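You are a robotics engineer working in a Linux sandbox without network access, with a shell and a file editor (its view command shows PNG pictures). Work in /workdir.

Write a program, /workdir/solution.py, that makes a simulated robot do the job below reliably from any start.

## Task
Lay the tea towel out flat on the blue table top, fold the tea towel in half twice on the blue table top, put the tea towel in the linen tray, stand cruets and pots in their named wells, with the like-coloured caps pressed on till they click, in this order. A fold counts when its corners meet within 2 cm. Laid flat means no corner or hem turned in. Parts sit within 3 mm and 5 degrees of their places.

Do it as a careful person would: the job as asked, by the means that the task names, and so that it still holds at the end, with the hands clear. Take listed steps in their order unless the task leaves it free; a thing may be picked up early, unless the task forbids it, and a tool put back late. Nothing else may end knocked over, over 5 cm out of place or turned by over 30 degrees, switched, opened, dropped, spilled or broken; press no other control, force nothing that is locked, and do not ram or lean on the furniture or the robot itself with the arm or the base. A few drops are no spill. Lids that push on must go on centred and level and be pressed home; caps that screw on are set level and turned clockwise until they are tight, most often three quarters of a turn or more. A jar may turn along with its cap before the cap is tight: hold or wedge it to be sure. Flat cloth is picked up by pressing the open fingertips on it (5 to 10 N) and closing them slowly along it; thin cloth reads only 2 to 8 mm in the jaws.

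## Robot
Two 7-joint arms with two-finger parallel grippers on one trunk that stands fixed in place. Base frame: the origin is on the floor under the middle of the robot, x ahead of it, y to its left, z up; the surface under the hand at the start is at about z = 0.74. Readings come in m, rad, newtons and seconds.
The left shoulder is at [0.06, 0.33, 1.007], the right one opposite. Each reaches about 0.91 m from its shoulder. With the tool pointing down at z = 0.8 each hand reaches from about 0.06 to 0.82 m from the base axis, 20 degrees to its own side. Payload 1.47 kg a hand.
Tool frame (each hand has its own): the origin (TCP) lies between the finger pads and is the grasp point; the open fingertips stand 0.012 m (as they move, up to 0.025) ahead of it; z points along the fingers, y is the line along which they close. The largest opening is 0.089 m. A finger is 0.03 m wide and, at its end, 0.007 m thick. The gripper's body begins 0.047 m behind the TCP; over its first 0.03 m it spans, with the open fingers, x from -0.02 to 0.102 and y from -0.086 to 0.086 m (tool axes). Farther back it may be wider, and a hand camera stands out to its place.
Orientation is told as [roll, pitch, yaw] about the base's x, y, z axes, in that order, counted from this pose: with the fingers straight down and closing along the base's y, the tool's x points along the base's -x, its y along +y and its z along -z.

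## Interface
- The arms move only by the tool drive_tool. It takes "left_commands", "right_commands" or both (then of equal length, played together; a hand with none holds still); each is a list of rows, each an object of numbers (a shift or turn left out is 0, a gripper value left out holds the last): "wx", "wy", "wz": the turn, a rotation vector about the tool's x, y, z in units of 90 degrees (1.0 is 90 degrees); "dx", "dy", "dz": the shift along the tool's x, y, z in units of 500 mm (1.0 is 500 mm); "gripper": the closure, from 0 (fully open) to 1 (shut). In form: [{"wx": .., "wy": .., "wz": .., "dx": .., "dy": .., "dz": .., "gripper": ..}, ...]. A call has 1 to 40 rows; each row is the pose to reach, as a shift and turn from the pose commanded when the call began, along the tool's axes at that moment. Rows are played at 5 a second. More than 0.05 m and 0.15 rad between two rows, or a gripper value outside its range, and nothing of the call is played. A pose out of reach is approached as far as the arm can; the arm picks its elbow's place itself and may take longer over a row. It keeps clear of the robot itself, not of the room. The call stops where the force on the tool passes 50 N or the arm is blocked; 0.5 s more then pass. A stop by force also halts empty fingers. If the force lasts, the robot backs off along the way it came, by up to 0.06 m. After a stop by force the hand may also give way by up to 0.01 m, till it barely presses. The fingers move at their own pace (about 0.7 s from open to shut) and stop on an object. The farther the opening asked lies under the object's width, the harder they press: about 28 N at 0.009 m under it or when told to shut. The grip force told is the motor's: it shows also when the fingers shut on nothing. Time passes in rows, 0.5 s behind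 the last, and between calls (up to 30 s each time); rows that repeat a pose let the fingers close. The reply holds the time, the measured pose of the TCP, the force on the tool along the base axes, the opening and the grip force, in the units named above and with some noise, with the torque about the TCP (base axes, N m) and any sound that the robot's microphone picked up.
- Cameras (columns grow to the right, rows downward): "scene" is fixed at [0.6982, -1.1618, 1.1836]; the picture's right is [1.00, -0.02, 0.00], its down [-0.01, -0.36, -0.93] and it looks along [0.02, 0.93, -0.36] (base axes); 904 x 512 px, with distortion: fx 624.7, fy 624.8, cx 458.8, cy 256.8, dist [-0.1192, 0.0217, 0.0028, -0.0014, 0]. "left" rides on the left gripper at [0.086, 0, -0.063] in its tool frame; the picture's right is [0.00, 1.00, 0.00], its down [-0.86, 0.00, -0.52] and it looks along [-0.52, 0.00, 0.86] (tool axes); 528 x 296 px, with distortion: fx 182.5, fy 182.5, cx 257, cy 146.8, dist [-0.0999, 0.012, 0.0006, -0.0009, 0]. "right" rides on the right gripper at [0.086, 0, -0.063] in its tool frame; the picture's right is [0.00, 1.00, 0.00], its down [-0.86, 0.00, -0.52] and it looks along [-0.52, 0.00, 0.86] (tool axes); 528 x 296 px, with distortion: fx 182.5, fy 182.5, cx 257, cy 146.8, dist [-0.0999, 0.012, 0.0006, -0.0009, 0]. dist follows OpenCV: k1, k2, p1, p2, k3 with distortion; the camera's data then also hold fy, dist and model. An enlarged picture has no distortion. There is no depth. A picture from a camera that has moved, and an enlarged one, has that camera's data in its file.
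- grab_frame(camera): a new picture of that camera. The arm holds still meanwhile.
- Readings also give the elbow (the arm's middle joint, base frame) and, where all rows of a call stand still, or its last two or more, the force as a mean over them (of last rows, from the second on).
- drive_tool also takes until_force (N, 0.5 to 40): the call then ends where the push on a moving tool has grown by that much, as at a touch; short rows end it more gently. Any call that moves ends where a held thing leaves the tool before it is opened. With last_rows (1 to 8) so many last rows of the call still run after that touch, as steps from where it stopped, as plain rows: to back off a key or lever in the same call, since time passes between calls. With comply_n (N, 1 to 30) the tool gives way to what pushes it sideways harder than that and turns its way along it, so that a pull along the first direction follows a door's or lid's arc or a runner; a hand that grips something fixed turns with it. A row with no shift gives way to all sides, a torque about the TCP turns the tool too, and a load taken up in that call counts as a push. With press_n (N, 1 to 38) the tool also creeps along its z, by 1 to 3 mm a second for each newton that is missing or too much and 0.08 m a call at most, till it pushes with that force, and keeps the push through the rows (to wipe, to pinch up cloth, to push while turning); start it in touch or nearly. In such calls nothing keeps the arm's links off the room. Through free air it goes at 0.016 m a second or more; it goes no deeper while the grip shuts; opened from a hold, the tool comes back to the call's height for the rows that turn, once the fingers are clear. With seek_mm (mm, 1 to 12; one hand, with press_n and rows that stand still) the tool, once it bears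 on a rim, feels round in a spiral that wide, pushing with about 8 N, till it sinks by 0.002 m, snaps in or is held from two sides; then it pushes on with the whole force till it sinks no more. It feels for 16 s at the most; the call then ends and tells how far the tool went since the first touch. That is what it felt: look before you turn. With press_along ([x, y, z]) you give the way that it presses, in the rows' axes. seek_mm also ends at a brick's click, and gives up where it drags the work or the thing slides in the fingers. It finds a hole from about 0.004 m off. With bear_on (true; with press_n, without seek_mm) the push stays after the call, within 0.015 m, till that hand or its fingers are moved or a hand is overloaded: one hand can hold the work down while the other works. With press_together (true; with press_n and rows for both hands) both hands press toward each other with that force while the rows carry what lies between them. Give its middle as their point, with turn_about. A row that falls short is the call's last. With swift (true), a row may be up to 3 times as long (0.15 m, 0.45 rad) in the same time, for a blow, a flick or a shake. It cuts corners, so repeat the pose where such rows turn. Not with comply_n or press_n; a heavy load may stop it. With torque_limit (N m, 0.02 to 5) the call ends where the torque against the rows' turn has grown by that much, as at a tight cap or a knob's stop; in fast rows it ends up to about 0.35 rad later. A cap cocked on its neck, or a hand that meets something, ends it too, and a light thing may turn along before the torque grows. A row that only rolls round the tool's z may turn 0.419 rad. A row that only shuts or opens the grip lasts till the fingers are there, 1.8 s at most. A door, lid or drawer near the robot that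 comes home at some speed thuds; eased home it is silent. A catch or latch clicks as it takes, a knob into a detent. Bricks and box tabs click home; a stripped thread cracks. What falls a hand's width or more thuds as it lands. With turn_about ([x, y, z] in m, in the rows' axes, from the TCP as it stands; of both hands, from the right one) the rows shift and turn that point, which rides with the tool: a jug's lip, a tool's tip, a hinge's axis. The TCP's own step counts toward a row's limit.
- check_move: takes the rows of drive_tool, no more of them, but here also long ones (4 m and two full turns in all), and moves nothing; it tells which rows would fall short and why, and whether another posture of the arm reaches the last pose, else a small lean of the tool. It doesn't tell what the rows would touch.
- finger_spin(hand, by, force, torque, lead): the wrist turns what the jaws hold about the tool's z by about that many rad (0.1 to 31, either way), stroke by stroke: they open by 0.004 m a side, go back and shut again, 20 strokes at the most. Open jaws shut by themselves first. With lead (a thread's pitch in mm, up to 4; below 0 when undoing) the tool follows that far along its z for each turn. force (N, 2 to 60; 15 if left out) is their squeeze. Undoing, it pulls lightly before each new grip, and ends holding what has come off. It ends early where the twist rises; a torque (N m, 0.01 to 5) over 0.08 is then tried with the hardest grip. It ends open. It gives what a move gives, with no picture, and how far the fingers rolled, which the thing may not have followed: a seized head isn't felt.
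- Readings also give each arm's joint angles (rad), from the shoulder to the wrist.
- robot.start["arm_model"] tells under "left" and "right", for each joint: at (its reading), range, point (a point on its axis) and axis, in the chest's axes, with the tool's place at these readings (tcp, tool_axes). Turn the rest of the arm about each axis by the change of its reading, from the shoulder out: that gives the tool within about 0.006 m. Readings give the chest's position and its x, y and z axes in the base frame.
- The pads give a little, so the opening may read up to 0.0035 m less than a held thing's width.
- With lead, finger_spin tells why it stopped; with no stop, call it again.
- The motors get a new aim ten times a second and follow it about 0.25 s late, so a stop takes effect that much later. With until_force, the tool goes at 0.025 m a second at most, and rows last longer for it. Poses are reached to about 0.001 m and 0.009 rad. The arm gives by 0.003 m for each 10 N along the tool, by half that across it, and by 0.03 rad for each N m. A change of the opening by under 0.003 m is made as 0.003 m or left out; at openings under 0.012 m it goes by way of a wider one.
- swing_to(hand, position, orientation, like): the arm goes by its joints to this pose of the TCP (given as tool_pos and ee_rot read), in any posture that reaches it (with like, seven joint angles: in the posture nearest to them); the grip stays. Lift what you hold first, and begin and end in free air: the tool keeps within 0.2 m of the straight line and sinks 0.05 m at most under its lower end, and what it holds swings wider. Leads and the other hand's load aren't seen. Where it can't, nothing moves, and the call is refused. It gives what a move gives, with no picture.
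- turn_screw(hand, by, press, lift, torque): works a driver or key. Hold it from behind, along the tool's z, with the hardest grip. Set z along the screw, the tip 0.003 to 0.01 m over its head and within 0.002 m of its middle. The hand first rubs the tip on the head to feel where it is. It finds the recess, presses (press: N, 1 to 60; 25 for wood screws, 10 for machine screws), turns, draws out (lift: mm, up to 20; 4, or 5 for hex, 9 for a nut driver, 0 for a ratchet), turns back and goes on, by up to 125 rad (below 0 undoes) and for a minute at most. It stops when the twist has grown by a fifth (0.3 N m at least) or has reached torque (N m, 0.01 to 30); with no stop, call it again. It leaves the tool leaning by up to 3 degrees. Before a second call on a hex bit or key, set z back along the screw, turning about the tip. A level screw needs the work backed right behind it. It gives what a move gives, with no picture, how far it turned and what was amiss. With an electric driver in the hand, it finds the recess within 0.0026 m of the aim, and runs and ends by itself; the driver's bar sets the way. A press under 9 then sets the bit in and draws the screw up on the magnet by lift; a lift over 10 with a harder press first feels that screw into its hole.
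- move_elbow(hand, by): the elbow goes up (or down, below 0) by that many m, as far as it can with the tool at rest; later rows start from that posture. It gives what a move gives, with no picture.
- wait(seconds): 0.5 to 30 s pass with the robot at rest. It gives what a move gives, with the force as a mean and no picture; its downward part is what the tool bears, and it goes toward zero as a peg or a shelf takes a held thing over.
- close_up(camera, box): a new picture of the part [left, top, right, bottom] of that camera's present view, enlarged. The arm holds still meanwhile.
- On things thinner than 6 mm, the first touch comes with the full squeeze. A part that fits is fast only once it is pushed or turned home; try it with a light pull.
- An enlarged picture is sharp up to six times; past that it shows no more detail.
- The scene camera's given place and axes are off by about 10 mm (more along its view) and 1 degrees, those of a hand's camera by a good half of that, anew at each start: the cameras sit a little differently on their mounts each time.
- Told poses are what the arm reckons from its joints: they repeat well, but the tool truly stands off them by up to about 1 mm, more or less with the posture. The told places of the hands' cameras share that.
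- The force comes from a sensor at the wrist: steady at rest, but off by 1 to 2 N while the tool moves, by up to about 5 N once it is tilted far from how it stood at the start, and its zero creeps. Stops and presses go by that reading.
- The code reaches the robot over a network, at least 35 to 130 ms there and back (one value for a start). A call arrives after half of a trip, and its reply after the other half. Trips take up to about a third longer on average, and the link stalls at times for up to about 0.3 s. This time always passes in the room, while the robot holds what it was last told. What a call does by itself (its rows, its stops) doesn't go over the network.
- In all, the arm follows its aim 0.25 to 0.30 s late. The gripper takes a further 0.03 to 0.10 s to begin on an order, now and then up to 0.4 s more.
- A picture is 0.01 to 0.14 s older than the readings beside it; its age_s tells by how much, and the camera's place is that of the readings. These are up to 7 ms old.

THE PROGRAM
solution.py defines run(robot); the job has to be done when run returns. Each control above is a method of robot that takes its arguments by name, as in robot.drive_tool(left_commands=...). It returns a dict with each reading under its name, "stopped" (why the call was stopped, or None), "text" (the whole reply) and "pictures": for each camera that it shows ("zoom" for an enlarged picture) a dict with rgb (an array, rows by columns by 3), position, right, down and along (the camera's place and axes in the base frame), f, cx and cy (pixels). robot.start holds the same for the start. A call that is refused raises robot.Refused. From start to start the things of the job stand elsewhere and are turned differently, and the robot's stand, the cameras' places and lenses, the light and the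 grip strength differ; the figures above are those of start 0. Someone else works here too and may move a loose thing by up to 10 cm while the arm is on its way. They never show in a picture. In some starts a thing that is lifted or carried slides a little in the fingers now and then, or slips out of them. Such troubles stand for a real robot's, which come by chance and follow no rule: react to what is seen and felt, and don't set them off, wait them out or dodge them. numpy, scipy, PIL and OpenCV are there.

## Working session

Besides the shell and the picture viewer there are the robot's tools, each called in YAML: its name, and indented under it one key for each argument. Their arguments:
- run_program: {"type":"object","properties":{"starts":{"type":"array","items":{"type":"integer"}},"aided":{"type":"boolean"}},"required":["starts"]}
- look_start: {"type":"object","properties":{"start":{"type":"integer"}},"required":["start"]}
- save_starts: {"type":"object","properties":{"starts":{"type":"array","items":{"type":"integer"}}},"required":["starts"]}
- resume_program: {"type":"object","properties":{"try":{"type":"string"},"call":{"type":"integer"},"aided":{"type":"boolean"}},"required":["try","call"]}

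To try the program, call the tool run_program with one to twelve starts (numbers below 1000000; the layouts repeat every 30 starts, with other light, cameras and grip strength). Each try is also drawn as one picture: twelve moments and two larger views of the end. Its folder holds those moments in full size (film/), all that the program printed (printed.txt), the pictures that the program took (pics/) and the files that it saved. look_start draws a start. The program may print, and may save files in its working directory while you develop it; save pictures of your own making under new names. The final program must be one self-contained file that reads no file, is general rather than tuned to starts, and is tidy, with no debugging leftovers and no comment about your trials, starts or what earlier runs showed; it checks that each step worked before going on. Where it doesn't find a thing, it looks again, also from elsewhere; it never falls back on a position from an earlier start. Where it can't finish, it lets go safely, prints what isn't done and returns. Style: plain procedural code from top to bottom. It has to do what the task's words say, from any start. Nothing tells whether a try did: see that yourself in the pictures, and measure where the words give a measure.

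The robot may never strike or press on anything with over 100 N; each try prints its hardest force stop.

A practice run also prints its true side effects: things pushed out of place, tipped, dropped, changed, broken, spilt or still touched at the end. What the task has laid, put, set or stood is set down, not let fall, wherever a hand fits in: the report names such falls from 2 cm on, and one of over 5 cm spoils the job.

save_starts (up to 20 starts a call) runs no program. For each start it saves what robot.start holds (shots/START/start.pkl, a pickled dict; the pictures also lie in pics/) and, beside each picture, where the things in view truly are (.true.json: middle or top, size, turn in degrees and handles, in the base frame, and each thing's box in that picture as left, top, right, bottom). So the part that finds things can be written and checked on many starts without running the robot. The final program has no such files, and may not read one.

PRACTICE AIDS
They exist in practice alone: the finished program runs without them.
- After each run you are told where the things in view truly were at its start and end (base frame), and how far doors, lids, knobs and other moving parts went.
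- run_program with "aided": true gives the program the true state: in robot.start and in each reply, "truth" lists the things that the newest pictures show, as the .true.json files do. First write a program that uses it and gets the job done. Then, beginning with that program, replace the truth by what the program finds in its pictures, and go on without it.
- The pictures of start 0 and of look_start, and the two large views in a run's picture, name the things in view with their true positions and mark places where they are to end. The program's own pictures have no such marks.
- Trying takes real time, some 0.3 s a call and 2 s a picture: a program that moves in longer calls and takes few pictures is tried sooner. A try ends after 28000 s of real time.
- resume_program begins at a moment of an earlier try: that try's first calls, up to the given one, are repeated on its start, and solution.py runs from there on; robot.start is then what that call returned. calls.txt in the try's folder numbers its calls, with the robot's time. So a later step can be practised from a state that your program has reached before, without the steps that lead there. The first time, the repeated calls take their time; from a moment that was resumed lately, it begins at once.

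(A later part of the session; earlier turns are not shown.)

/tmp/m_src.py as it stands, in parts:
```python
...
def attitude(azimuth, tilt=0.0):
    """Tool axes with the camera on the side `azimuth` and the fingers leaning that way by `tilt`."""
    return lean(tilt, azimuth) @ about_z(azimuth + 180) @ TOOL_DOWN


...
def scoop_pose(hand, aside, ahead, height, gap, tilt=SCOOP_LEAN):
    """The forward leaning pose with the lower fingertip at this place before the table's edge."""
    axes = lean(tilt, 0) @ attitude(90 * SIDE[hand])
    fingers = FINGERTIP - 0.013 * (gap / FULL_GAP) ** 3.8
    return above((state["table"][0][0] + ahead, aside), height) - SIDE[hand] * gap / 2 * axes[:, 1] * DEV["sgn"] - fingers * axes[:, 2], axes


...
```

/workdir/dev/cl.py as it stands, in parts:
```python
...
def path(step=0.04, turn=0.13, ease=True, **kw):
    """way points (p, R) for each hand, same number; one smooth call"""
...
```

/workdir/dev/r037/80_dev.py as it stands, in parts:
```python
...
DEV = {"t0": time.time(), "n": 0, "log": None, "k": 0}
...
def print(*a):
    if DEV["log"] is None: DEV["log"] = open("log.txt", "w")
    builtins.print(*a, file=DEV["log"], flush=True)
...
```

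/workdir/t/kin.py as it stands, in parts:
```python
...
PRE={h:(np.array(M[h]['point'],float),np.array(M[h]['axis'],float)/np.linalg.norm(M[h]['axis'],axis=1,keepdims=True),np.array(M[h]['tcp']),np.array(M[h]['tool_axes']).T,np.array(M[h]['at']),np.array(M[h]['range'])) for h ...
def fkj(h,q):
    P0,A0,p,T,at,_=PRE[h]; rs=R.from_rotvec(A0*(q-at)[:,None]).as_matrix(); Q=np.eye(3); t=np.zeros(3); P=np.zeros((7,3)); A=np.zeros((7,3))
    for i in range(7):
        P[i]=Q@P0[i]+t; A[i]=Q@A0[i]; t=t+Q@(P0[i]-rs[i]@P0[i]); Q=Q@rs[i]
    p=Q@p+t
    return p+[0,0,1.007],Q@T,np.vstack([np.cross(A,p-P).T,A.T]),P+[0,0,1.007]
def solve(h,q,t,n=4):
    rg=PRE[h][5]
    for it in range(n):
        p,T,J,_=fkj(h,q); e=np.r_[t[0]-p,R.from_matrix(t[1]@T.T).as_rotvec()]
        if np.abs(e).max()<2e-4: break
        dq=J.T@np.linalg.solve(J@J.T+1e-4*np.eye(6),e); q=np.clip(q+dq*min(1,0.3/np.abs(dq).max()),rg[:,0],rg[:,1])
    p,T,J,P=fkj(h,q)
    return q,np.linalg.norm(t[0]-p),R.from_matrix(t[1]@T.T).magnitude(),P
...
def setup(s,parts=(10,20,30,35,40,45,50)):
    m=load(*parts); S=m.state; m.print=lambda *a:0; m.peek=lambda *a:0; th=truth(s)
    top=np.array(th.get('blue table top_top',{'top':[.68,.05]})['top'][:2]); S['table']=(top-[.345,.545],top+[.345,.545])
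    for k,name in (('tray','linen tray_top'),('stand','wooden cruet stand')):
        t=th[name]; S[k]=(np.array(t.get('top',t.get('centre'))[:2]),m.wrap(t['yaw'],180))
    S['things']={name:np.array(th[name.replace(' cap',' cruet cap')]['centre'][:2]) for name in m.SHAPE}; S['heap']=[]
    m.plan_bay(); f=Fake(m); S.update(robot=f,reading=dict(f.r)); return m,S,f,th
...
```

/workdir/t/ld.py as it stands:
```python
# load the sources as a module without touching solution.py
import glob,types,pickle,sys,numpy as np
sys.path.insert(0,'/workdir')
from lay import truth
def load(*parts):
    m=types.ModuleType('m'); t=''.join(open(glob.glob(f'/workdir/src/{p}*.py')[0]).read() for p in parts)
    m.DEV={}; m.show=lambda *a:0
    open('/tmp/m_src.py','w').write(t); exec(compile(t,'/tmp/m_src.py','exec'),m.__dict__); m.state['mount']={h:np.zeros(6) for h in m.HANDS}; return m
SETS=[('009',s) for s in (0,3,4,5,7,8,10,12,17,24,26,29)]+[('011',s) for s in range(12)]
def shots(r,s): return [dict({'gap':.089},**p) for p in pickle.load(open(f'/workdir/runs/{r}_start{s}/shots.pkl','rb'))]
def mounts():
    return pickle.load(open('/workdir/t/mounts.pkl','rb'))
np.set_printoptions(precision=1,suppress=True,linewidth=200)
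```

```bash
cd /workdir && cat > t/null.py <<'E'
import sys; sys.path.insert(0,'/workdir/t')
from kin import *
m,S,f,th=setup(2); m.DEV['sgn']=-1*np.sign(m.attitude(90)[0,1])
print(np.degrees(PRE['left'][5]).round().T, m.DEV['sgn'])
for front,y in ((.33,.09),(.23,.09),(.28,.16),(.23,.13),(.33,.18),(.43,.09),(.33,0.0),(.23,0)):
    S['table'][0][0]=front
    pose=m.scoop_pose('left',y,-.03,-.018,.084)
    print('front',front,'y',y)
    for j1 in (-60,-45,-30,-15,0,15):
        q=np.radians([j1,30,60-j1,150,-40,30,140])
        rg=PRE['left'][5]
        for it in range(200):
            p,T,J,_=fkj('left',q); e=np.r_[pose[0]-p,R.from_matrix(pose[1]@T.T).as_rotvec()]
            J[:,0]=0
            dq=J.T@np.linalg.solve(J@J.T+1e-4*np.eye(6),e); q=np.clip(q+dq*min(1,0.1/np.abs(dq).max()),rg[:,0],rg[:,1])
        P=fkj('left',q)[3]
        print('   ',np.degrees(q).round().astype(int),'err %.0f'%(1000*np.abs(e).max()),'E',(P[3]*1000).round())
E
python3 t/null.py
```

```text
[[-175. -116. -175.   -3. -175.  -95. -175.]
 [ 175.  118.  175.  181.  175.  178.  175.]] -1.0
front 0.33 y 0.09
    [-60 -25 122 156  56   5 100] err 0 E [  25.  180. 1262.]
    [-45  59  83 152 -99  66 175] err 439 E [ 277.  474. 1151.]
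    [-30  21  67 152 -85  30 175] err 463 E [ 193.  351. 1272.]
    [-15  13  52 152 -80  21 175] err 430 E [ 167.  316. 1284.]
    [  0  10  37 153 -76  17 175] err 401 E [ 153.  298. 1288.]
    [ 15   9  22 153 -73  14 175] err 375 E [ 144.  287. 1289.]
front 0.23 y 0.09
    [-60   2 112 164 -72  17 175] err 596 E [  98.  299. 1301.]
    [-45   4  97 163 -74  19 175] err 622 E [ 108.  304. 1300.]
    [-30 -12  87 168 -45   5 175] err 280 E [  37.  256. 1294.]
    [-15 -15  79 171 -17   5 172] err 4 E [   9.  263. 1292.]
    [  0  -3  53 165 -66  13 175] err 529 E [  79.  288. 1301.]
    [ 15  -2  37 165 -67  14 175] err 547 E [  83.  291. 1301.]
front 0.28 y 0.16
    [-60 -19  90 164 -91  -9 175] err 675 E [  57.  220. 1284.]
    [ -45  118   93  165 -125  141  175] err 312 E [281. 477. 872.]
    [-30 -14  82 177   5  -6 139] err 1 E [  31.  253. 1293.]
    [-15 -15  67 178   5  -3 138] err 9 E [  17.  268. 1295.]
    [  0  -3  30 167 -87   7 175] err 507 E [  89.  304. 1302.]
    [ 15  -3  14 167 -87   8 175] err 511 E [  91.  308. 1302.]
front 0.23 y 0.13
    [-60  23 102 169 -89  34 175] err 658 E [ 157.  395. 1281.]
    [-45  -3  89 166 -86  10 175] err 743 E [  87.  283. 1300.]
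    [-30 -14  78 171 -62  -1 175] err 431 E [  32.  254. 1294.]
    [-15 -20  97 174  53   2 120] err 0 E [ -29.  252. 1280.]
    [  0 -11  47 172 -63   6 175] err 418 E [  41.  291. 1302.]
    [ 15  -8  31 171 -72   9 175] err 519 E [  59.  303. 1303.]
front 0.33 y 0.18
    [-60  12  79 161 -94  17 175] err 394 E [ 140.  366. 1291.]
    [ -45  118   94  167 -151  153  161] err 459 E [281. 477. 873.]
    [-30 -12  69 174   2  -3 128] err 16 E [  47.  266. 1297.]
    [-15   3  34 161 -92   7 175] err 415 E [ 123.  316. 1298.]
    [  0   2  19 161 -92   7 175] err 415 E [ 122.  313. 1298.]
    [ 15   2   4 161 -92   6 175] err 416 E [ 121.  310. 1298.]
front 0.43 y 0.09
    [-60 -71 104 138  93  50  72] err 0 E [ -37.   61. 1089.]
    [ -45   71   81  138 -102   71  175] err 198 E [ 294.  491. 1095.]
    [-30  35  61 138 -86  37 175] err 238 E [ 247.  385. 1232.]
    [-15  25  45 138 -77  25 175] err 197 E [ 222.  335. 1257.]
    [  0  20  29 139 -71  19 175] err 142 E [ 205.  304. 1266.]
    [ 15  18  14 140 -64  14 175] err 75 E [ 191.  282. 1270.]
front 0.33 y 0.0
    [-60 -33 124 143  45  14 118] err 0 E [   5.  148. 1236.]
    [-45 -56 110 139  75  35  99] err 0 E [ -84.  117. 1157.]
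    [ -30  118   92  143 -126  118  175] err 258 E [311. 414. 871.]
    [-15  39  68 138 -84  48 175] err 522 E [ 267.  335. 1221.]
    [  0  25  51 139 -74  34 175] err 468 E [ 215.  289. 1258.]
    [ 15  20  35 140 -67  27 175] err 409 E [ 186.  265. 1268.]
front 0.23 y 0
    [-60 -15 128 153 -26  12 175] err 152 E [  43.  218. 1282.]
    [-45 -21 119 154   5  11 162] err 0 E [   1.  206. 1271.]
    [-30 -39 113 150  56  21 124] err 0 E [ -88.  188. 1223.]
    [-15  50  80 147 -89  64 175] err 764 E [ 296.  340. 1188.]
    [  0  22  63 148 -74  37 175] err 694 E [ 192.  283. 1270.]
    [ 15  15  48 148 -67  29 175] err 632 E [ 154.  264. 1282.]
```

```bash
cd /workdir && cat > t/null.py <<'E'
import sys; sys.path.insert(0,'/workdir/t')
from kin import *
m,S,f,th=setup(2); m.DEV['sgn']=-1*np.sign(m.attitude(90)[0,1])
rg=PRE['left'][5]
for front,y in ((.33,.09),(.23,.09),(.28,.135),(.33,.2),(.23,0)):
    S['table'][0][0]=front
    pose=m.scoop_pose('left',y,-.035,-.018,.084)
    print('front',front,'y',y)
    q=np.radians([-20,-15,80,165,0,5,150])
    for j5 in range(0,176,25):
        q[6]-=np.radians(j5)-q[4]; q[4]=np.radians(j5)
        for it in range(200):
            p,T,J,_=fkj('left',q); e=np.r_[pose[0]-p,R.from_matrix(pose[1]@T.T).as_rotvec()]
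            J[:,4]=0
            dq=J.T@np.linalg.solve(J@J.T+1e-4*np.eye(6),e); q=np.clip(q+dq*min(1,0.1/np.abs(dq).max()),rg[:,0],rg[:,1])
        P=fkj('left',q)[3]
        print('   ',np.degrees(q).round().astype(int),'err %.0f'%(1000*np.abs(e).max()),'E',(P[3]*1000).round(),'W',(P[5]*1000).round())
E
python3 t/null.py
```

```text
front 0.33 y 0.09
    [-67 -16 118 161   0   0 144] err 0 E [  61.  214. 1281.] W [211. 151. 970.]
    [-64 -19 121 160  25   1 125] err 0 E [  49.  203. 1276.] W [195. 133. 964.]
    [-60 -23 122 157  50   4 106] err 0 E [  29.  187. 1266.] W [185. 111. 961.]
    [-49 -36 114 153  75  16  88] err 0 E [ -27.  157. 1233.] W [182.  87. 960.]
    [-31 -90 100 153 100  67  85] err 0 E [-163.  133. 1000.] W [182.  84. 960.]
    [ -42 -116   79  157  125  135   99] err 562 E [-104.  113.  887.] W [ 208.  125. 1047.]
    [ -67 -116   70  165  150  149  105] err 980 E [ -1.  61. 895.] W [ 239.  237. 1081.]
    [ -73 -116   78  169  175  153  117] err 1178 E [ 30.  59. 888.] W [ 241.  283. 1056.]
front 0.23 y 0.09
    [-19 -17  89 171   0   3 161] err 0 E [  -3.  253. 1287.] W [131. 162. 976.]
    [-20 -19  97 170  25   4 144] err 0 E [ -20.  246. 1281.] W [111. 151. 970.]
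    [-20 -24 104 168  50   7 126] err 0 E [ -47.  237. 1269.] W [ 96. 134. 964.]
    [-15 -39 104 164  75  21 108] err 0 E [-116.  229. 1225.] W [ 86. 114. 961.]
    [  -1 -100  103  163  100   79  106] err 0 E [-226.  274.  946.] W [ 85. 111. 961.]
    [ -70 -116   42  181  125  162   95] err 1119 E [ -4.  55. 913.] W [ 140.  306. 1112.]
    [ -60 -116   65  181  150  160  111] err 1128 E [-33.  69. 898.] W [ 169.  294. 1076.]
    [ -57 -116   82  181  175  161  127] err 1148 E [-42.  78. 885.] W [ 184.  294. 1046.]
front 0.28 y 0.135
    [-34 -15  89 174   0  -3 146] err 0 E [  27.  245. 1290.] W [164. 198. 971.]
    [-35 -15  98 173  25  -3 129] err 0 E [  23.  240. 1288.] W [148. 183. 965.]
    [-39 -16 107 170  50  -2 110] err 0 E [  15.  230. 1284.] W [136. 161. 962.]
    [-37 -23 110 166  75   4  91] err 0 E [ -16.  212. 1269.] W [132. 136. 960.]
    [-122   -9  175  162  100  -20   62] err 347 E [ 116.  248. 1287.] W [197. 147. 961.]
    [-91 -14 159 152 125 -15  32] err 0 E [  81.  214. 1280.] W [166.  71. 971.]
    [-81 -17 144 147 150 -13   3] err 0 E [  72.  203. 1276.] W [200.  59. 982.]
    [-76 -19 131 145 175 -13 -27] err 0 E [  68.  197. 1273.] W [238.  68. 994.]
front 0.33 y 0.2
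    [-59 -11  94 175   0 -10 126] err 0 E [  76.  254. 1294.] W [196. 245. 965.]
    [-65  -8 107 174  25 -10 108] err 0 E [  81.  257. 1295.] W [186. 224. 961.]
    [-84  -6 132 171  50 -11  89] err 0 E [  91.  258. 1294.] W [182. 198. 960.]
    [-127   -6  175  166   75  -14   66] err 56 E [ 114.  265. 1293.] W [197. 176. 963.]
    [-62 -19 116 162 100   2  47] err 0 E [  46.  204. 1276.] W [201. 148. 966.]
    [-91 -13 140 155 125  -7  15] err 0 E [  95.  226. 1284.] W [235. 127. 977.]
    [-97 -14 141 150 150  -8 -16] err 0 E [ 107.  227. 1282.] W [274. 127. 990.]
    [-98 -14 134 147 175  -8 -47] err 0 E [ 113.  229. 1282.] W [ 307.  148. 1001.]
front 0.23 y 0
    [-45 -20 119 155   0  11 166] err 0 E [   5.  210. 1274.] W [137.  74. 978.]
    [-38 -26 117 154  25  12 148] err 0 E [ -29.  201. 1260.] W [115.  64. 971.]
    [-31 -35 114 151  50  19 129] err 0 E [ -76.  193. 1233.] W [ 98.  48. 965.]
    [-21 -58 106 148  75  38 114] err 0 E [-161.  191. 1150.] W [ 88.  31. 962.]
    [ -11 -112   96  147  100   89  112] err 0 E [-194.  226.  892.] W [ 87.  28. 962.]
    [ -40 -116   65  154  125  141  116] err 659 E [-119.  118.  899.] W [ 165.   97. 1104.]
    [ -59 -116   59  167  150  154  123] err 1003 E [-41.  70. 903.] W [ 200.  217. 1112.]
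    [ -52 -116   81  176  175  149  135] err 1200 E [-63.  88. 886.] W [ 197.  259. 1049.]
```

View /workdir/start0/pics/000_scene.png

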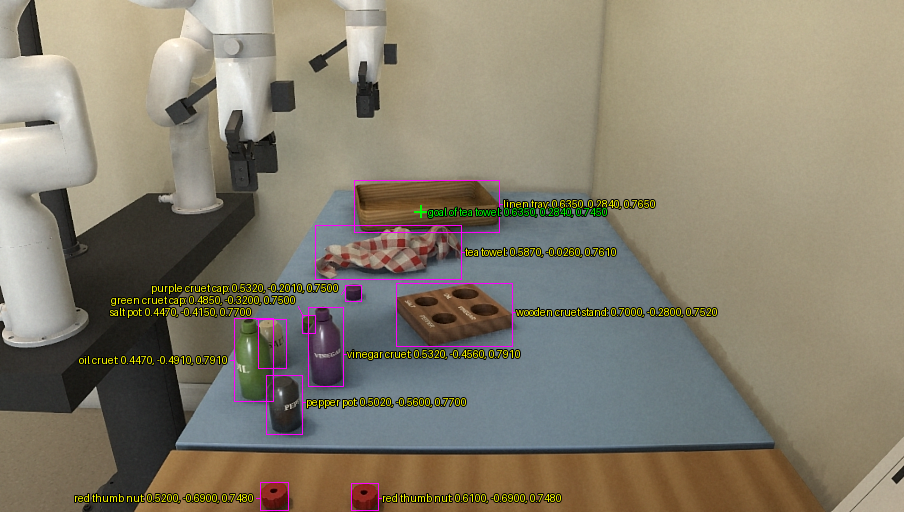

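```bash
cd /workdir && for s in 4 6 11; do echo == $s; grep -n -B1 -A4 "PRESS 2[16]" runs/037_start$s/log.txt | tail -32 | cut -c1-190; done
```

```text
== 4
296-276 press_down<put_cap_on t585/2250 R[651,-251,866] F[-3,0,20] g26.7/24 !!heard: snap
297:PRESS 21 {} snap [ 3.9  0.5 -1.4]
298-277 release<put_cap_on t586/2252 R[647,-251,851] F[0,1,0] g36.8/0
299-278 release<put_cap_on t588/2254 R[647,-251,883] F[0,1,0] g36.8/0
300-279 rise<fly t589/2255 R[647,-251,898] F[1,1,0] g36.8/0
301-280 fly<press_top t590/2258 R[647,-251,913] F[0,1,0] g0.0/22
--
304-282 press_down<press_top t596/2269 R[652,-250,882] F[-6,0,26] g0.0/22
305:PRESS 26 {} None [3.4 0.4 0.1]
306-TOP purple cap False -0.1
307-283 press_top<put_cap_on t598/2273 R[644,-251,903] F[0,1,0] g0.0/22
308-Trying again: the right hand did not get where it was sent.
309-TRUTH retry woo[681,-292,752]/0 oil[635,-315,798]/0 vin[649,-251,798]/0 sal[704,-330,777]/0 pep[717,-265,777]/0 gre[414,-479,750]/0 pur[649,-251,847]/0
== 6
309-306 press_down<put_cap_on t623/2288 R[773,-189,863] F[-2,-2,17] g26.9/23 !!heard: snap
310:PRESS 21 {} snap [ 2.7  0.7 -6.5]
311-307 release<put_cap_on t624/2290 R[769,-189,847] F[0,0,-1] g36.8/0
312-308 release<put_cap_on t626/2292 R[769,-189,878] F[1,-1,-1] g36.8/0
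313-TRUTH purple cap woo[741,-231,752]/0 oil[706,-192,798]/0 vin[773,-189,798]/0 sal[709,-262,777]/0 pep[774,-259,777]/0 gre[338,-265,750]/0 pur[773,-189,847]/0
314-309 rise<fly t627/2294 R[769,-188,898] F[1,0,-1] g36.8/0
--
331-323 press_down<put_cap_on t657/2353 R[710,-190,859] F[-1,-1,15] g26.9/23
332:PRESS 21 {} None [ 2.3  0.3 -8.4]
333-324 release<put_cap_on t658/2356 R[706,-191,846] F[1,0,-1] g36.8/0 !!heard: snap
334-325 release<put_cap_on t659/2357 R[707,-191,877] F[1,0,-1] g36.8/0
335-326 rise<fly t661/2359 R[707,-191,900] F[1,0,-1] g36.8/0
336-327 fly<press_top t661/2360 R[706,-192,912] F[1,0,-1] g0.0/21
--
339-329 press_down<press_top t668/2371 R[710,-190,883] F[-5,-2,26] g0.0/20
340:PRESS 26 {} None [2.8 1.1 0.2]
341-TOP green cap False 0.8
342-330 press_top<put_cap_on t669/2373 R[704,-192,900] F[1,0,-1] g0.0/21
343-Trying again: the right hand did not get where it was sent.
344-TRUTH retry woo[741,-231,752]/0 oil[708,-192,798]/0 vin[773,-189,798]/0 sal[709,-262,777]/0 pep[775,-259,777]/0 gre[708,-191,848]/0 pur[773,-189,847]/0
== 11
388-397 press_down<put_cap_on t767/2790 R[691,-361,862] F[-4,0,18] g26.2/23
389:PRESS 21 {} None [ 3.1 -0.1 -5.8]
390-398 release<put_cap_on t769/2792 R[688,-360,848] F[-1,0,1] g36.5/0
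391-399 release<put_cap_on t770/2793 R[687,-361,879] F[-1,0,1] g36.5/0
392-400 rise<fly t771/2794 R[687,-361,899] F[-1,-1,1] g36.5/0
393-401 fly<press_top t772/2795 R[689,-360,913] F[-1,-1,1] g0.0/22
--
396-403 press_down<press_top t779/2806 R[691,-360,882] F[-7,-1,25] g0.0/22 !!heard: snap
397:PRESS 26 {} snap [ 2.   0.  -1.2]
398-TOP purple cap True -0.5
399-404 press_top<put_cap_on t780/2808 R[687,-360,903] F[-1,0,1] g0.0/23
400-Trying again: the right hand did not get where it was sent.
401-TRUTH retry woo[667,-408,752]/0 oil[625,-376,798]/0 vin[690,-361,798]/0 sal[643,-445,777]/0 pep[706,-429,777]/0 gre[624,-247,750]/0 pur[690,-361,847]/0
```

```bash
cd /workdir && grep -n -m1 -B32 -A22 "fingers met" runs/037_start1/log.txt | cut -c1-210; echo; grep -n -m1 -B12 -A14 "not in the fingers" runs/037_start11/log.txt | cut -c1-200
```

```text
240-246 release<stand_in_well t491/1958 R[745,-256,894] F[0,0,0] g51.4/0
241-247 fly<press_top t492/1960 R[744,-262,903] F[0,0,0] g0.0/20
242-248 lower_till_touch<press_top t497/1967 R[745,-262,873] F[0,0,0] g0.0/21 STOP stopped in row 18 (right hand): the force on the tool changed by as much as was asked; the
243-TOP oil cruet True -0.8
244-249 press_down<press_top t499/1971 R[744,-262,873] F[1,0,4] g0.0/20
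245-PRESS 4 {} None [-0.2 -0.1  0. ]
246-TOP oil cruet False -0.8
247-250 press_top<stand_in_well t500/1974 R[744,-262,911] F[0,0,0] g0.0/20
248-TRUTH oil cruet woo[773,-213,752]/0 oil[745,-256,798]/0 vin[595,-367,791]/0 sal[812,-237,777]/0 pep[792,-173,777]/0 gre[505,-170,750]/0 pur[569,-434,750]/0
249-251 fly<examine t502/1976 R[531,-362,923] F[0,0,-1] g88.8/0
250-EXAM vinegar cruet (array([ 0.592, -0.368]), array([0., 0., 1.])) 1.0 (np.float32(0.26), np.float32(0.06), np.float32(0.75), 0.37) [-2.8 -1. ]
251-253 fly<locate_stand t506/1983 R[711,-226,934] F[0,0,0] g88.8/0
252-STAND [-0.3  1. ] 0.51 106.6
253-PLAN vinegar cruet 0 10.0 0 10.0 -30
254-PLAN vinegar cruet 0 10.0 0 10.0 -30
255-255 fly<fetch t508/1987 R[591,-368,894] F[0,0,0] g58.1/0
256-SEEN vinegar cruet [-0.4  1. ]
257-257 grasp<fetch t509/1989 R[595,-366,878] F[0,0,0] g58.1/0
258-258 grasp<fetch t513/1995 R[595,-366,814] F[0,0,0] g58.1/0
259-259 grasp<fetch t514/1996 R[594,-366,815] F[0,0,0] g45.9/0
260-260 set_gap<grasp t515/1998 R[594,-366,815] F[1,0,0] g42.2/25
261-261 bring<fetch t517/2002 R[595,-366,894] F[0,0,0] g31.8/0 STOP stopped in row 8 (right hand): the held thing left the tool; the commanded pose is now the
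262-Trying again: stopped in row 8 (right hand): the held thing left the tool; the commanded pose is now the measured one.
263-TRUTH retry woo[773,-213,752]/0 oil[745,-256,798]/0 vin[615,-428,761]/90 sal[812,-237,777]/0 pep[792,-173,777]/0 gre[505,-170,750]/0 pur[569,-434,750]/0
264-263 set_gap<take_back t518/2005 R[595,-366,894] F[0,0,0] g58.1/0
265-264 rise<rest t519/2007 R[595,-366,966] F[0,0,0] g58.1/0
266-265 rest<take_back t521/2009 R[370,-520,1120] F[1,0,0] g58.1/0
267-266 fly<examine t523/2012 R[531,-360,923] F[0,0,0] g88.8/0
268-EXAM vinegar cruet (array([ 0.614, -0.429]), array([ 0.287, -0.958,  0.   ])) 1.0 (np.float32(1.96), np.float32(1.48), np.float32(0.85), 0.1) [-0.7 -0.8]
269-268 fly<shift_toppled t528/2020 R[613,-422,838] F[0,0,0] g58.1/0
270-269 grasp<shift_toppled t528/2021 R[612,-421,817] F[0,0,0] g58.1/0
271-270 grasp<shift_toppled t531/2025 R[613,-421,781] F[0,0,0] g58.1/0 STOP stopped in row 10 (right hand): the force on the tool changed by as much as was asked; the
272:Trying again: the fingers met something on their way round the vinegar cruet.
273-TRUTH retry woo[773,-213,752]/0 oil[745,-256,798]/0 vin[615,-428,761]/90 sal[812,-237,777]/0 pep[792,-173,777]/0 gre[505,-170,750]/0 pur[570,-434,750]/2
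274-272 set_gap<take_back t532/2028 R[611,-421,781] F[0,0,0] g58.1/0
275-273 rise<rest t534/2030 R[610,-421,965] F[0,0,0] g58.1/0
276-274 rest<take_back t536/2034 R[370,-520,1120] F[1,0,0] g58.1/0
277-275 fly<examine t539/2038 R[553,-418,924] F[1,0,0] g88.8/0
278-EXAM vinegar cruet (array([ 0.614, -0.428]), array([ 0.287, -0.958,  0.   ])) 1.0 (np.float32(2.42), np.float32(1.89), np.float32(0.88), 0.08) [-1.2  0.3]
279-277 fly<shift_toppled t543/2044 R[612,-420,837] F[0,0,0] g58.1/0
280-278 grasp<shift_toppled t544/2046 R[611,-421,818] F[0,0,0] g58.1/0
281-279 grasp<shift_toppled t547/2050 R[612,-419,781] F[0,0,0] g58.1/0 STOP stopped in row 10 (right hand): the force on the tool changed by as much as was asked; the
282-Trying again: the fingers met something on their way round the vinegar cruet.
283-TRUTH retry woo[773,-213,752]/0 oil[745,-256,798]/0 vin[615,-428,761]/90 sal[812,-237,777]/0 pep[792,-173,777]/0 gre[505,-170,750]/0 pur[569,-434,750]/2
284-281 set_gap<take_back t548/2053 R[612,-419,781] F[0,0,0] g58.1/0
285-282 rise<rest t549/2055 R[610,-420,965] F[0,0,0] g58.1/0
286-283 rest<take_back t552/2058 R[370,-520,1120] F[0,0,0] g58.1/0
287-284 fly<examine t554/2062 R[552,-415,923] F[0,0,0] g88.8/0
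288-EXAM vinegar cruet (array([ 0.614, -0.428]), array([ 0.287, -0.958,  0.   ])) 1.0 (np.float32(2.44), np.float32(1.88), np.float32(0.89), 0.05) [-1.2  0.3]
289-286 fly<shift_toppled t558/2068 R[612,-420,838] F[0,0,0] g58.1/0
290-287 grasp<shift_toppled t559/2069 R[612,-420,817] F[0,0,0] g58.1/0
291-288 grasp<shift_toppled t562/2073 R[612,-420,781] F[0,0,0] g58.1/0 STOP stopped in row 10 (right hand): the force on the tool changed by as much as was asked; the
292-Trying again: the fingers met something on their way round the vinegar cruet.
293-TRUTH retry woo[773,-213,752]/0 oil[745,-256,798]/0 vin[615,-428,761]/90 sal[812,-237,777]/0 pep[792,-173,777]/0 gre[505,-170,750]/0 pur[569,-434,750]/2
294-290 set_gap<take_back t563/2076 R[612,-420,781] F[0,0,0] g58.1/0

32-62 release<move_on_table t84/151 R[539,-507,816] F[0,0,0] g51.5/0
33-63 release<move_on_table t85/153 R[539,-507,883] F[0,0,0] g51.5/0
34-64 rise<fly t86/154 R[539,-506,900] F[0,0,0] g51.5/0
35-65 fly<examine t89/157 R[672,-225,922] F[0,0,1] g88.3/0
36-EXAM pepper pot (array([ 0.732, -0.215]), array([0., 0., 1.])) 0.9610869725545247 (np.float32(0.24), np.float32(0.22), np.float32(0.88), -0.02) [-0.5  0.8]
37-PLAN pepper pot 10 10.0 15 10.0 0
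38-67 fly<fetch t92/163 R[730,-216,879] F[0,0,1] g51.5/0
39-SEEN pepper pot [-0.   0.7]
40-69 grasp<fetch t93/166 R[730,-216,838] F[0,0,0] g51.5/0
41-70 grasp<fetch t96/169 R[730,-216,798] F[0,0,0] g51.5/0
42-71 grasp<fetch t97/171 R[730,-216,798] F[0,0,1] g39.7/0
43-72 set_gap<grasp t98/172 R[730,-216,798] F[0,0,1] g25.6/0
44:Trying again: the pepper pot is not in the fingers.
45-TRUTH retry woo[666,-408,752]/0 oil[477,-340,791]/0 vin[539,-508,791]/0 sal[523,-416,770]/0 pep[821,-253,770]/0 gre[624,-247,750]/0 pur[448,-432,750]/0
46-74 set_gap<take_back t99/175 R[730,-216,798] F[0,0,1] g51.5/0
47-75 rise<rest t101/177 R[730,-216,964] F[0,0,0] g51.5/0
48-76 rest<take_back t104/181 R[370,-519,1120] F[0,0,1] g51.5/0
49-77 fly<examine t108/185 R[670,-225,923] F[0,-1,1] g88.3/0
50-EXAM pepper pot None 0.9819801330566407 (np.float32(0.24), np.float32(0.22), np.float32(0.88), -0.02) None
51-80 fly<examine t110/191 R[757,-257,924] F[0,0,1] g88.3/0
52-EXAM pepper pot (array([ 0.821, -0.251]), array([0., 0., 1.])) 0.9633122126261393 (np.float32(0.29), np.float32(0.27), np.float32(0.88), 0.01) [-0.4  1.9]
53-STATE {'mount': {'left': array([ 0.001,  0.001, -0.004, -0.006, -0.006,  0.005]), 'right': array([ 0.004, -0.003,  0.004, -0.001, -0.003,  0.001]), 'scene': array([0., 0., 0., 0., 0., 0.])}, 'bay':
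54-STAGE flatten
55-82 fly<see_towel t114/197 R[537,-34,993] F[0,0,0] g88.3/0 C[[326,29,3],[238,60,1],[88,-99,5],[99,-84,9]] o0.20
56-CORNER [ 0.476 -0.102] -121 62 8.4 12.2 False
57-84 fly<pinch t118/205 R[501,-78,814] F[0,0,1] g49.6/0 C[[326,29,3],[238,60,1],[88,-99,5],[99,-84,9]] o0.20
58-85 pinch<pinch_corners t120/209 R[500,-77,767] F[0,0,1] g49.6/0 C[[326,29,3],[238,60,1],[93,-97,1],[103,-91,3]] o0.20
```

```bash
cd /workdir && cat src/30_find.py
```

```text
# ---------------------------------------------------------------- finding things

CRUET = dict(radius=0.021, height=0.102, shoulder=0.07, grip=0.05, rims=((0.102, 0.0053), (0.102, 0.0075), (0.07, 0.021)),
             profile=((0, 0.021), (0.07, 0.021), (0.087, 0.0095), (0.102, 0.0075)))
POT = dict(radius=0.018, height=0.06, shoulder=0.05, grip=0.031, rims=((0.06, 0.012), (0.05, 0.018)),
           profile=((0, 0.018), (0.05, 0.018), (0.06, 0.012)))
CAP = dict(radius=0.0135, height=0.02, shoulder=0.02, grip=0.004, rims=((0.02, 0.0133),),
           profile=((0, 0.0135), (0.02, 0.0135)))
SHAPE = {"oil cruet": CRUET, "vinegar cruet": CRUET, "salt pot": POT, "pepper pot": POT, "green cap": CAP, "purple cap": CAP}
COLOUR = {"oil cruet": "green", "vinegar cruet": "purple", "salt pot": "cream", "pepper pot": "dark",
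          "green cap": "green", "purple cap": "purple"}
TABLE_SIZE = (0.69, 1.09)
TRAY_SIZE, TRAY_HEIGHT = (0.32, 0.24), 0.05
STAND_SIZE, STAND_HEIGHT, WELL_FLOOR = (0.132, 0.14), 0.024, 0.007
WELL_COLUMN, WELL_ROWS, LABEL_ROWS = 0.033, (0.04, -0.03), (0.008, -0.059)


def ramp(values, low, high):
    return np.clip((values - low) / (high - low), 0, 1)


def likeness(picture, colour):
    """How well each pixel fits a named colour, from 0 to 1."""
    red, blue, light = np.moveaxis(tints(picture), -1, 0)
    hue, chroma = np.degrees(np.arctan2(blue, red)), np.hypot(red, blue)
    green = ramp(chroma, 0.15, 0.3) * ramp(np.abs(hue + 100), 36, 26)
    purple = ramp(chroma, 0.14, 0.26) * ramp(np.abs(hue - 35), 45, 32)
    if colour == "dark":
        step = int(picture["f"] / 22)
        around = cv2.resize(ndimage.percentile_filter(light[::step, ::step], 65, size=13), light.shape[::-1])
        return ramp(around - light, 0.25, 0.75) * (1 - green) * (1 - purple) * ramp(red, 0.7, 0.5)
    if colour == "cream":
        return ramp(chroma, 0.2, 0.3) * ramp(chroma, 0.68, 0.58) * ramp(np.abs(hue + 57), 22, 14) * ramp(light, -0.95, -0.7)
    if colour == "wood":
        return ramp(np.abs(hue + 50), 24, 16)
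    if colour == "blue":
        return ramp(red - blue, 0.3, 0.18) * ramp(chroma, 0.28, 0.2) * ramp(light, -1.2, -0.9)
    fit = green if colour == "green" else purple
    return np.maximum(fit, ndimage.binary_fill_holes(fit > 0.5))


def mean_seen(samples, enough=0.5):
    """The mean, for each row of sampled points, over the views that show enough of the row."""
    total = weight = 0
    for values, seen in samples:
        counts = seen.mean(axis=-1) >= enough
        total = total + counts * (values * seen).sum(axis=-1) / np.maximum(seen.sum(axis=-1), 1)
        weight = weight + counts
    return total / np.maximum(weight, 1)


def find_table(pictures):
    """The near right and the far left corner of the blue top."""
    views = [flatten(picture, likeness(picture, "blue"), (0.62, -0.3), 0.5, 0.003) for picture in pictures]
    labels = ndimage.label(tidy(mean_seen([(blue[..., None], seen[..., None]) for blue, seen, _ in views]) > 0.5, 5))[0]
    blue, grid = labels == 1 + np.argmax(np.bincount(labels.ravel())[1:]), views[0][2]
    fronts = np.where(blue, grid[..., 0], 9).min(axis=0)[blue.sum(axis=0) > 50]
    rights = np.where(blue, grid[..., 1], 9).min(axis=1)[blue.sum(axis=1) > 50]
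    corner = np.array([np.percentile(fronts, 35), np.percentile(rights, 35)])
    return corner, corner + TABLE_SIZE


def on_table(points, margin):
    low, high = np.array(state["table"])
    return np.all((points[..., :2] > low + margin) & (points[..., :2] < high - margin), axis=-1)


def local(points, place):
    """Points in the axes of a place, which is (centre, yaw)."""
    return (np.asarray(points)[..., :2] - place[0]) @ np.stack([heading(place[1]), heading(place[1] + 90)], axis=1)


def spot(place, along, across, height=0.0):
    return above(place[0] + along * heading(place[1]) + across * heading(place[1] + 90), height)


def clear_of(points, place, size):
    """How far points lie outside a rectangle."""
    beyond = np.abs(local(points, place)) - np.array(size) / 2
    return np.linalg.norm(np.maximum(beyond, 0), axis=-1) + np.minimum(beyond.max(axis=-1), 0)


def floor_at(place):
    """The height of what a thing at this place stands on."""
    if not state["wells"] or clear_of(place, state["stand"], STAND_SIZE) > 0:
        return 0.0
    return WELL_FLOOR if min(distance(local(place, state["stand"]), well) for well in state["wells"].values()) < 0.006 else STAND_HEIGHT


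def refine(score, start, reach, step):
    """The best parameters on ever finer grids round `start`, and their score."""
    best, reach, step = np.array(start, float), np.array(reach, float), np.array(step, float)
    for _ in range(3):
        trials = best + np.array(list(itertools.product(*[np.arange(-r, r + s / 2, s) for r, s in zip(reach, step)])))
        scores = score(trials)
        best, reach, step = trials[np.argmax(scores)], step, step / 3
    return best, scores.max()


def placed(points, trials):
    """A model's points at each of many places (x, y, yaw)."""
    return np.einsum("tij,pj->tpi", about_z(trials[:, 2:]), points) + (trials * [1, 1, 0])[:, None]


def table_points(step, margin=0.0):
    low, high = state["table"]
    return np.stack(np.meshgrid(*[np.arange(a + margin, b - margin, step) for a, b in zip(low, high)]), axis=-1).reshape(-1, 2)


def tinted(pictures, images, places, height):
    """Those of the places at which, at this height, some picture shows the colour."""
    points = np.column_stack([places, np.full(len(places), TABLE_Z + height)])[None]
    return places[np.max([np.prod(sample(picture, image, points), axis=0)[0] for picture, image in zip(pictures, images)], axis=0) > 0.2]


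def find_wooden(pictures, size, height, chroma, places):
    """Where among these places a wooden rectangle of this size and depth of colour lies, or None."""
    images = [likeness(picture, "wood") * ramp(np.linalg.norm(tints(picture)[..., :2], axis=-1), chroma - 0.06, chroma + 0.06)
              for picture in pictures]
    shares = np.linspace(-1, 1, 5)
    border = np.array([(a, b) for a in shares for b in shares if max(abs(a), abs(b)) == 1])
    inner, outer = [np.array([above(point, height) for margin in margins for point in border * (np.array(size) / 2 + margin)])
                    for margins in ((-0.003, -0.01, -0.025), (0.003, 0.01, 0.025))]

    def score(trials):
        insides, outsides = [[sample(picture, image, placed(points, trials)) for picture, image in zip(pictures, images)]
                             for points in (inner, outer)]
        return mean_seen(insides, 0.7) - mean_seen(outsides)

    trials = np.array([(*place, yaw) for place in tinted(pictures, images, places, height) for yaw in range(-90, 90, 10)])
    if len(trials) == 0:
        return None
    best, fit = refine(score, trials[np.argmax(score(trials))], [0.016, 0.016, 9], [0.004, 0.004, 3])
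    DEV["score"] = fit  #dev
    return (best[:2], best[2]) if fit > 0.55 else None


def find_tray(pictures):
    return find_wooden(pictures, TRAY_SIZE, TRAY_HEIGHT, 0.5, table_points(0.015, 0.11))


def find_stand(pictures):
    places = table_points(0.01, 0.05)
    return find_wooden(pictures, STAND_SIZE, STAND_HEIGHT, 0.3, places[clear_of(places, state["tray"], TRAY_SIZE) > 0.06])


def contrast(picture, image, inner, outer):
    """How sharply the image changes between pairs of points, as a mean over each row of pairs."""
    (one, seen), (two, _) = sample(picture, image, inner), sample(picture, image, outer)
    return mean_seen([(np.sqrt(np.linalg.norm(one - two, axis=-1)), seen)], 0.2)


def fit_stand(picture, place):
    """The stand's exact place, by where its outline parts wood from table."""
    colours, camera = cv2.GaussianBlur(tints(picture)[..., :2], (0, 0), 1.0), camera_of(picture)[0]
    inner, outer = [], []
    for normal in np.array([(1, 0), (0, 1), (-1, 0), (0, -1)]):
        middle = normal * STAND_SIZE / 2
        height = 0.0 if (local(camera, place) - middle) @ normal > 0 else STAND_HEIGHT
        for share in np.linspace(-0.058, 0.058, 14):
            inner.append([*(middle + share * normal[::-1] - 0.0009 * normal), TABLE_Z + height])
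            outer.append([*(middle + share * normal[::-1] + 0.0009 * normal), TABLE_Z + height])

    best, score = refine(lambda trials: contrast(picture, colours, placed(inner, trials), placed(outer, trials)),
                         [*place[0], place[1]], [0.012, 0.012, 8], [0.0015, 0.0015, 1.6])
    return (best[:2], best[2]), score


def read_labels(picture, place):
    """Turn the stand's place till its labels lie under its wells; tell the wells apart by the length of their names."""
    light = log_colours(picture["rgb"])[..., 2]

    def lettering(turned, column, row):
        patch = [[spot(turned, column + x, row + y, STAND_HEIGHT) for x in np.arange(-0.026, 0.0261, 0.001)]
                 for y in np.arange(-0.004, 0.0041, 0.001)]
        return (sample(picture, light, np.array(patch))[0] > wood + 0.4).any(axis=0).mean()

    top, seen, grid = flatten(picture, light, place[0], 0.06, 0.002, STAND_HEIGHT)
    wood = np.percentile(top[seen & (clear_of(grid, place, STAND_SIZE) < 0)], 65)
    readings = []
    for turn in (0, 90, 180, 270):
        turned = (place[0], wrap(place[1] + turn))
        readings.append((np.array([[lettering(turned, side * WELL_COLUMN, row) for side in (-1, 1)] for row in LABEL_ROWS]), turned))
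    lengths, place = max(readings, key=lambda reading: reading[0].min() + reading[0].mean())
    if lengths.min() < 0.2:
        raise Trouble("the names on the stand cannot be read")
    wells = {}
    for row, pair, names in zip(WELL_ROWS, lengths, (("oil cruet", "vinegar cruet"), ("salt pot", "pepper pot"))):
        wells.update({name: (WELL_COLUMN * (2 * side - 1), row) for name, side in zip(names, np.argsort(pair))})
    return place, wells


def behind_others(camera, points, name):
    """Which points line up, for a camera, with a taller thing whose place is known."""
    hidden = np.zeros(points.shape[:-1], bool)
    for other, place in state["things"].items():
        shape = SHAPE[other]
        if shape["height"] > SHAPE[name]["height"]:
            for height in np.linspace(0, shape["height"], 6):
                crossing = camera + (points - camera) * (camera[2] - TABLE_Z - height) / (camera[2] - points[..., 2:])
                hidden |= np.linalg.norm(crossing[..., :2] - place, axis=-1) < shape["radius"] * (1.15 if height < 0.09 else 0.7)
    return hidden


def upright_fit(picture, image, name, places, floor):
    """For each place, how a thing standing there stands out in a likeness image, sampled over its body."""
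    shape, camera = SHAPE[name], camera_of(picture)[0]
    radius, heights = shape["radius"], floor + shape["shoulder"] * np.array([0.2, 0.5, 0.8, 1.0])
    away = (places - camera[:2]) / (np.linalg.norm(places - camera[:2], axis=1, keepdims=True) + 1e-9)

    def values(offsets):
        points = np.stack([np.column_stack([places + ahead * away + aside * away[:, ::-1] * [1, -1], np.full(len(places), TABLE_Z + z)])
                           for ahead, aside, z in offsets], axis=1)
        found, seen = sample(picture, image, points)
        return found, seen & ~behind_others(camera, points, name)

    inside, seen = values([(0, side * 0.65 * radius, z) for z in heights for side in (-1, 0, 1)]
                          + [(-0.65 * radius, 0, heights[0]), (0.65 * radius, 0, heights[-1]), (0, 0, floor + 0.9 * shape["height"])])
    wide = radius + 0.006
    outside = values([(0, side * wide, z) for z in heights[1:] for side in (-1, 1)]
                     + [(-wide, 0, floor), (wide, 0, floor + shape["height"])] * 2)[0]
    return inside - outside.mean(axis=1, keepdims=True), seen


def find_thing(pictures, name, near=(0.62, -0.2), reach=0.5, least=0.55, floor=0.0):
    """Where, within reach of a point, a thing is on the open table or, with a floor, on the stand; else None."""
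    images = [likeness(picture, COLOUR[name]) for picture in pictures]
    places = table_points(0.003, -0.01)
    beside_stand = clear_of(places, state["stand"], STAND_SIZE)
    places = places[(np.linalg.norm(places - near, axis=1) < reach) & (clear_of(places, state["tray"], TRAY_SIZE) > 0.005)
                    & (beside_stand < 0 if floor else beside_stand > 0.005)]
    places = tinted(pictures, images, places, floor + SHAPE[name]["height"] / 3) if len(places) else places
    if len(places) == 0:
        return None
    scores = mean_seen([upright_fit(picture, image, name, places, floor) for picture, image in zip(pictures, images)], 0.6)
    best = (scores > scores.max() - 0.06) & (np.linalg.norm(places - places[np.argmax(scores)], axis=1) < 0.025)
    DEV["score"] = scores.max()  #dev
    return places[best].mean(axis=0) if scores.max() > least else None


def fit_upright(picture, name, place, floor=0.0):
    """The exact place of a round thing, by its rims and its outline."""
    shape, colours = SHAPE[name], log_colours(picture["rgb"])
    facing = bearing(camera_of(picture)[0][:2] - place)
    marks = [(height, radius, angle) for height, radius in shape["rims"] for angle in range(0, 360, 10)]
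    marks += [(height, shape["radius"], facing + angle) for height in np.linspace(0.4, 1, 8) * shape["shoulder"] for angle in (-85, 85)]
    marks += [(0, shape["radius"], facing + angle) for angle in range(-80, 81, 10) if floor == 0]
    inner, outer = [np.array([above((radius + offset) * heading(angle), floor + height) for height, radius, angle in marks])
                    for offset in (-0.0007, 0.0007)]

    def score(trials):
        shifts = np.column_stack([trials, np.zeros(len(trials))])[:, None]
        return contrast(picture, colours, inner + shifts, outer + shifts)

    return refine(score, place, [0.0099, 0.0099], [0.0009, 0.0009])[0]


def covered(picture, image, name, place, top):
    """The values of an image that a thing covers, with its middle over this place and its top end pointing this way."""
    shape = SHAPE[name]
    middle = above(place, floor_at(place) + (shape["height"] / 2 if top[2] else shape["radius"]))
    circle = CIRCLE @ np.linalg.svd([top])[2][1:]
    rings = project(picture, np.array([middle + (along - shape["height"] / 2) * top + radius * circle
                                       for along, radius in shape["profile"]])).round().astype(np.int32)
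    mask = np.zeros(image.shape, np.uint8)
    for pair in zip(rings, rings[1:]):
        cv2.fillConvexPoly(mask, cv2.convexHull(np.vstack(pair)), 1)
    return image[mask > 0]


def fit_resting(picture, name, near):
    """The place of a thing that may stand, lie or be upside down, and the way its top end points; None if nothing fits."""
    image, shape = likeness(picture, COLOUR[name]), SHAPE[name]

    def top_of(trial):
        return np.append(heading(trial[2]), 0) if len(trial) == 3 else UP

    def score(trials):
        return np.array([(covered(picture, image, name, trial[:2], top_of(trial)) - 0.5).sum() for trial in trials])

    reach = shape["height"] / 2
    fits = [refine(score, near, [0.012, 0.012], [0.004, 0.004]), refine(score, [*near, 0], [reach, reach, 180], [reach / 3, reach / 3, 30])]
    fits.append(refine(score, fits[1][0] + [0, 0, 180], [0.012, 0.012, 8], [0.004, 0.004, 4]))
    best = max(fits, key=lambda fit: fit[1] * (1.03 if len(fit[0]) == 2 else 1))[0]
    place, top = best[:2], top_of(best)
    values = covered(picture, image, name, place, top)
    rim, hollow = [sample(picture, log_colours(picture["rgb"])[..., 2], ring(place, radius, floor_at(place) + CAP["height"]))[0]
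                   for radius in (0.011, 0.006)]
    DEV["rest"] = round(fits[1][1] / fits[0][1], 2), round(fits[2][1] / fits[0][1], 2), round(values.mean(), 2), round(float(np.median(rim) - np.percentile(hollow, 30)), 2)  #dev
    if values.sum() <= values.size / 2:
        return None
    return place, -top if shape is CAP and top[2] and np.median(rim) - np.percentile(hollow, 30) > 0.25 else top
```

```bash
cd /workdir && for s in 1 2 3 4 5 6 7 8 9 10 11 12; do echo -n "$s: "; grep -B4 "STAGE fold1" runs/037_start$s/log.txt | grep -E "LOOK|FIT" | tr '\n' ' '; echo; done; cat tops.py; python3 tops.py 037 1,2,3,4,5,6,7,8,9,10,11,12 1 420
```

```text
1: LOOK [[14, -167], [0, 147], [468, 156], [490, -144]] 0.98 FIT [473. 313.] [ 6.  9.  3. 13.] [-13.   9.] 
2: LOOK [[461, -150], [461, 154], [-10, 155], [-11, -162]] 0.98 FIT [472. 306.] [ 8.  8. 17.  6.] [-15.   3.] 
3: LOOK [[463, -148], [460, 153], [-12, 151], [-8, -166]] 0.99 FIT [473. 307.] [ 7. 16. 18.  7.] [-15.   5.] 
4: LOOK [[-4, -163], [-13, 153], [457, 150], [468, -153]] 0.97 FIT [465. 304.] [ 6. 10.  8. 16.] [-16.   2.] 
5: LOOK [[460, -124], [458, 153], [-13, 142], [-7, -172]] 0.96 FIT [471. 302.] [ 9.  5. 26. 10.] [-32.   7.] 
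6: LOOK [[462, -154], [463, 145], [-8, 153], [-7, -164]] 0.98 FIT [471. 306.] [10.  9. 14. 15.] [-14.   3.] 
7: 
8: LOOK [[-9, -158], [-14, 158], [461, 148], [462, -148]] 0.98 FIT [471. 306.] [ 6. 11. 10. 15.] [-13.   2.] 
9: LOOK [[461, -150], [471, 150], [-5, 160], [-4, -153]] 0.97 FIT [471. 308.] [ 8.  7. 16.  6.] [-14.   5.] 
10: LOOK [[458, -152], [463, 151], [-7, 161], [-14, -156]] 0.97 FIT [469. 304.] [10.  7. 18. 10.] [-15.   3.] 
11: LOOK [[458, -153], [465, 150], [-7, 158], [-14, -158]] 0.98 FIT [471. 306.] [ 8.  2. 16.  8.] [-13.   4.] 
12: LOOK [[-11, -148], [-6, 154], [462, 135], [459, -155]] 0.96 FIT [464. 304.] [15. 17.  7. 25.] [-22.   5.] 
# tops.py run starts last : overhead shots, rectified, with true corners
import sys,pickle,numpy as np,cv2
sys.path.insert(0,'/workdir/t')
from ld import load
m=load(10,20,30,35,40); rows=[]; last=int(sys.argv[3]); W=int(sys.argv[4]) if len(sys.argv)>4 else 380
for s in sys.argv[2].split(','):
    S=[p for p in pickle.load(open(f'runs/{sys.argv[1]}_start{s}/shots.pkl','rb')) if p.get('tag') in ('top','tray')]; row=[]
    m.state['mount']=next(p for p in S if 'mount' in p)['mount']
    for p in S[-last:]:
        c=np.array(next(t for t in p['truth'] if t['name']=='tea towel')['own_corners']); mid=np.array(next(t for t in p['truth'] if t['name']=='tea towel')['centre'][:2])
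        r=0.28 if np.ptp(c[:,0])>0.4 else 0.2 if np.ptp(c[:,:2],axis=0).max()>0.2 else 0.16; cell=2*r/W
        im=m.flatten(p,p['rgb'],mid,r,cell,0.004)[0][:W,:W,::-1].astype(float); im=np.clip(im*min(2.2,215/np.percentile(im,97)),0,255).astype(np.uint8).copy()
        for i,k in enumerate(c):
            q=(int((mid[1]+r-k[1])/cell),int((mid[0]+r-k[0])/cell)); cv2.circle(im,q,2,(0,255,255),1); cv2.putText(im,str(i),q,0,0.4,(0,255,255))
        cv2.putText(im,s,(3,15),0,0.6,(0,255,0),2); row.append(im)
    while len(row)<last: row.append(np.zeros((W,W,3),np.uint8))
    rows.append(np.hstack(row))
if last==1:
    while len(rows)%4: rows.append(rows[0]*0)
    rows=[np.hstack(rows[i:i+4]) for i in range(0,len(rows),4)]
cv2.imwrite('v.png',np.vstack(rows))
```

```bash
cd /workdir && sed -i 's/^    for p in S\[-last:\]:/    if len(sys.argv)>5: S=[p for p in S if next(t for t in p["truth"] if t["name"]=="tea towel")["lies_open"]>0.9]\n    for p in S[-last:]:/' tops.py && python3 tops.py 037 1,2,3,4,5,6,8,9,10,11,12 1 440 flat
```

```text
(no output)
```

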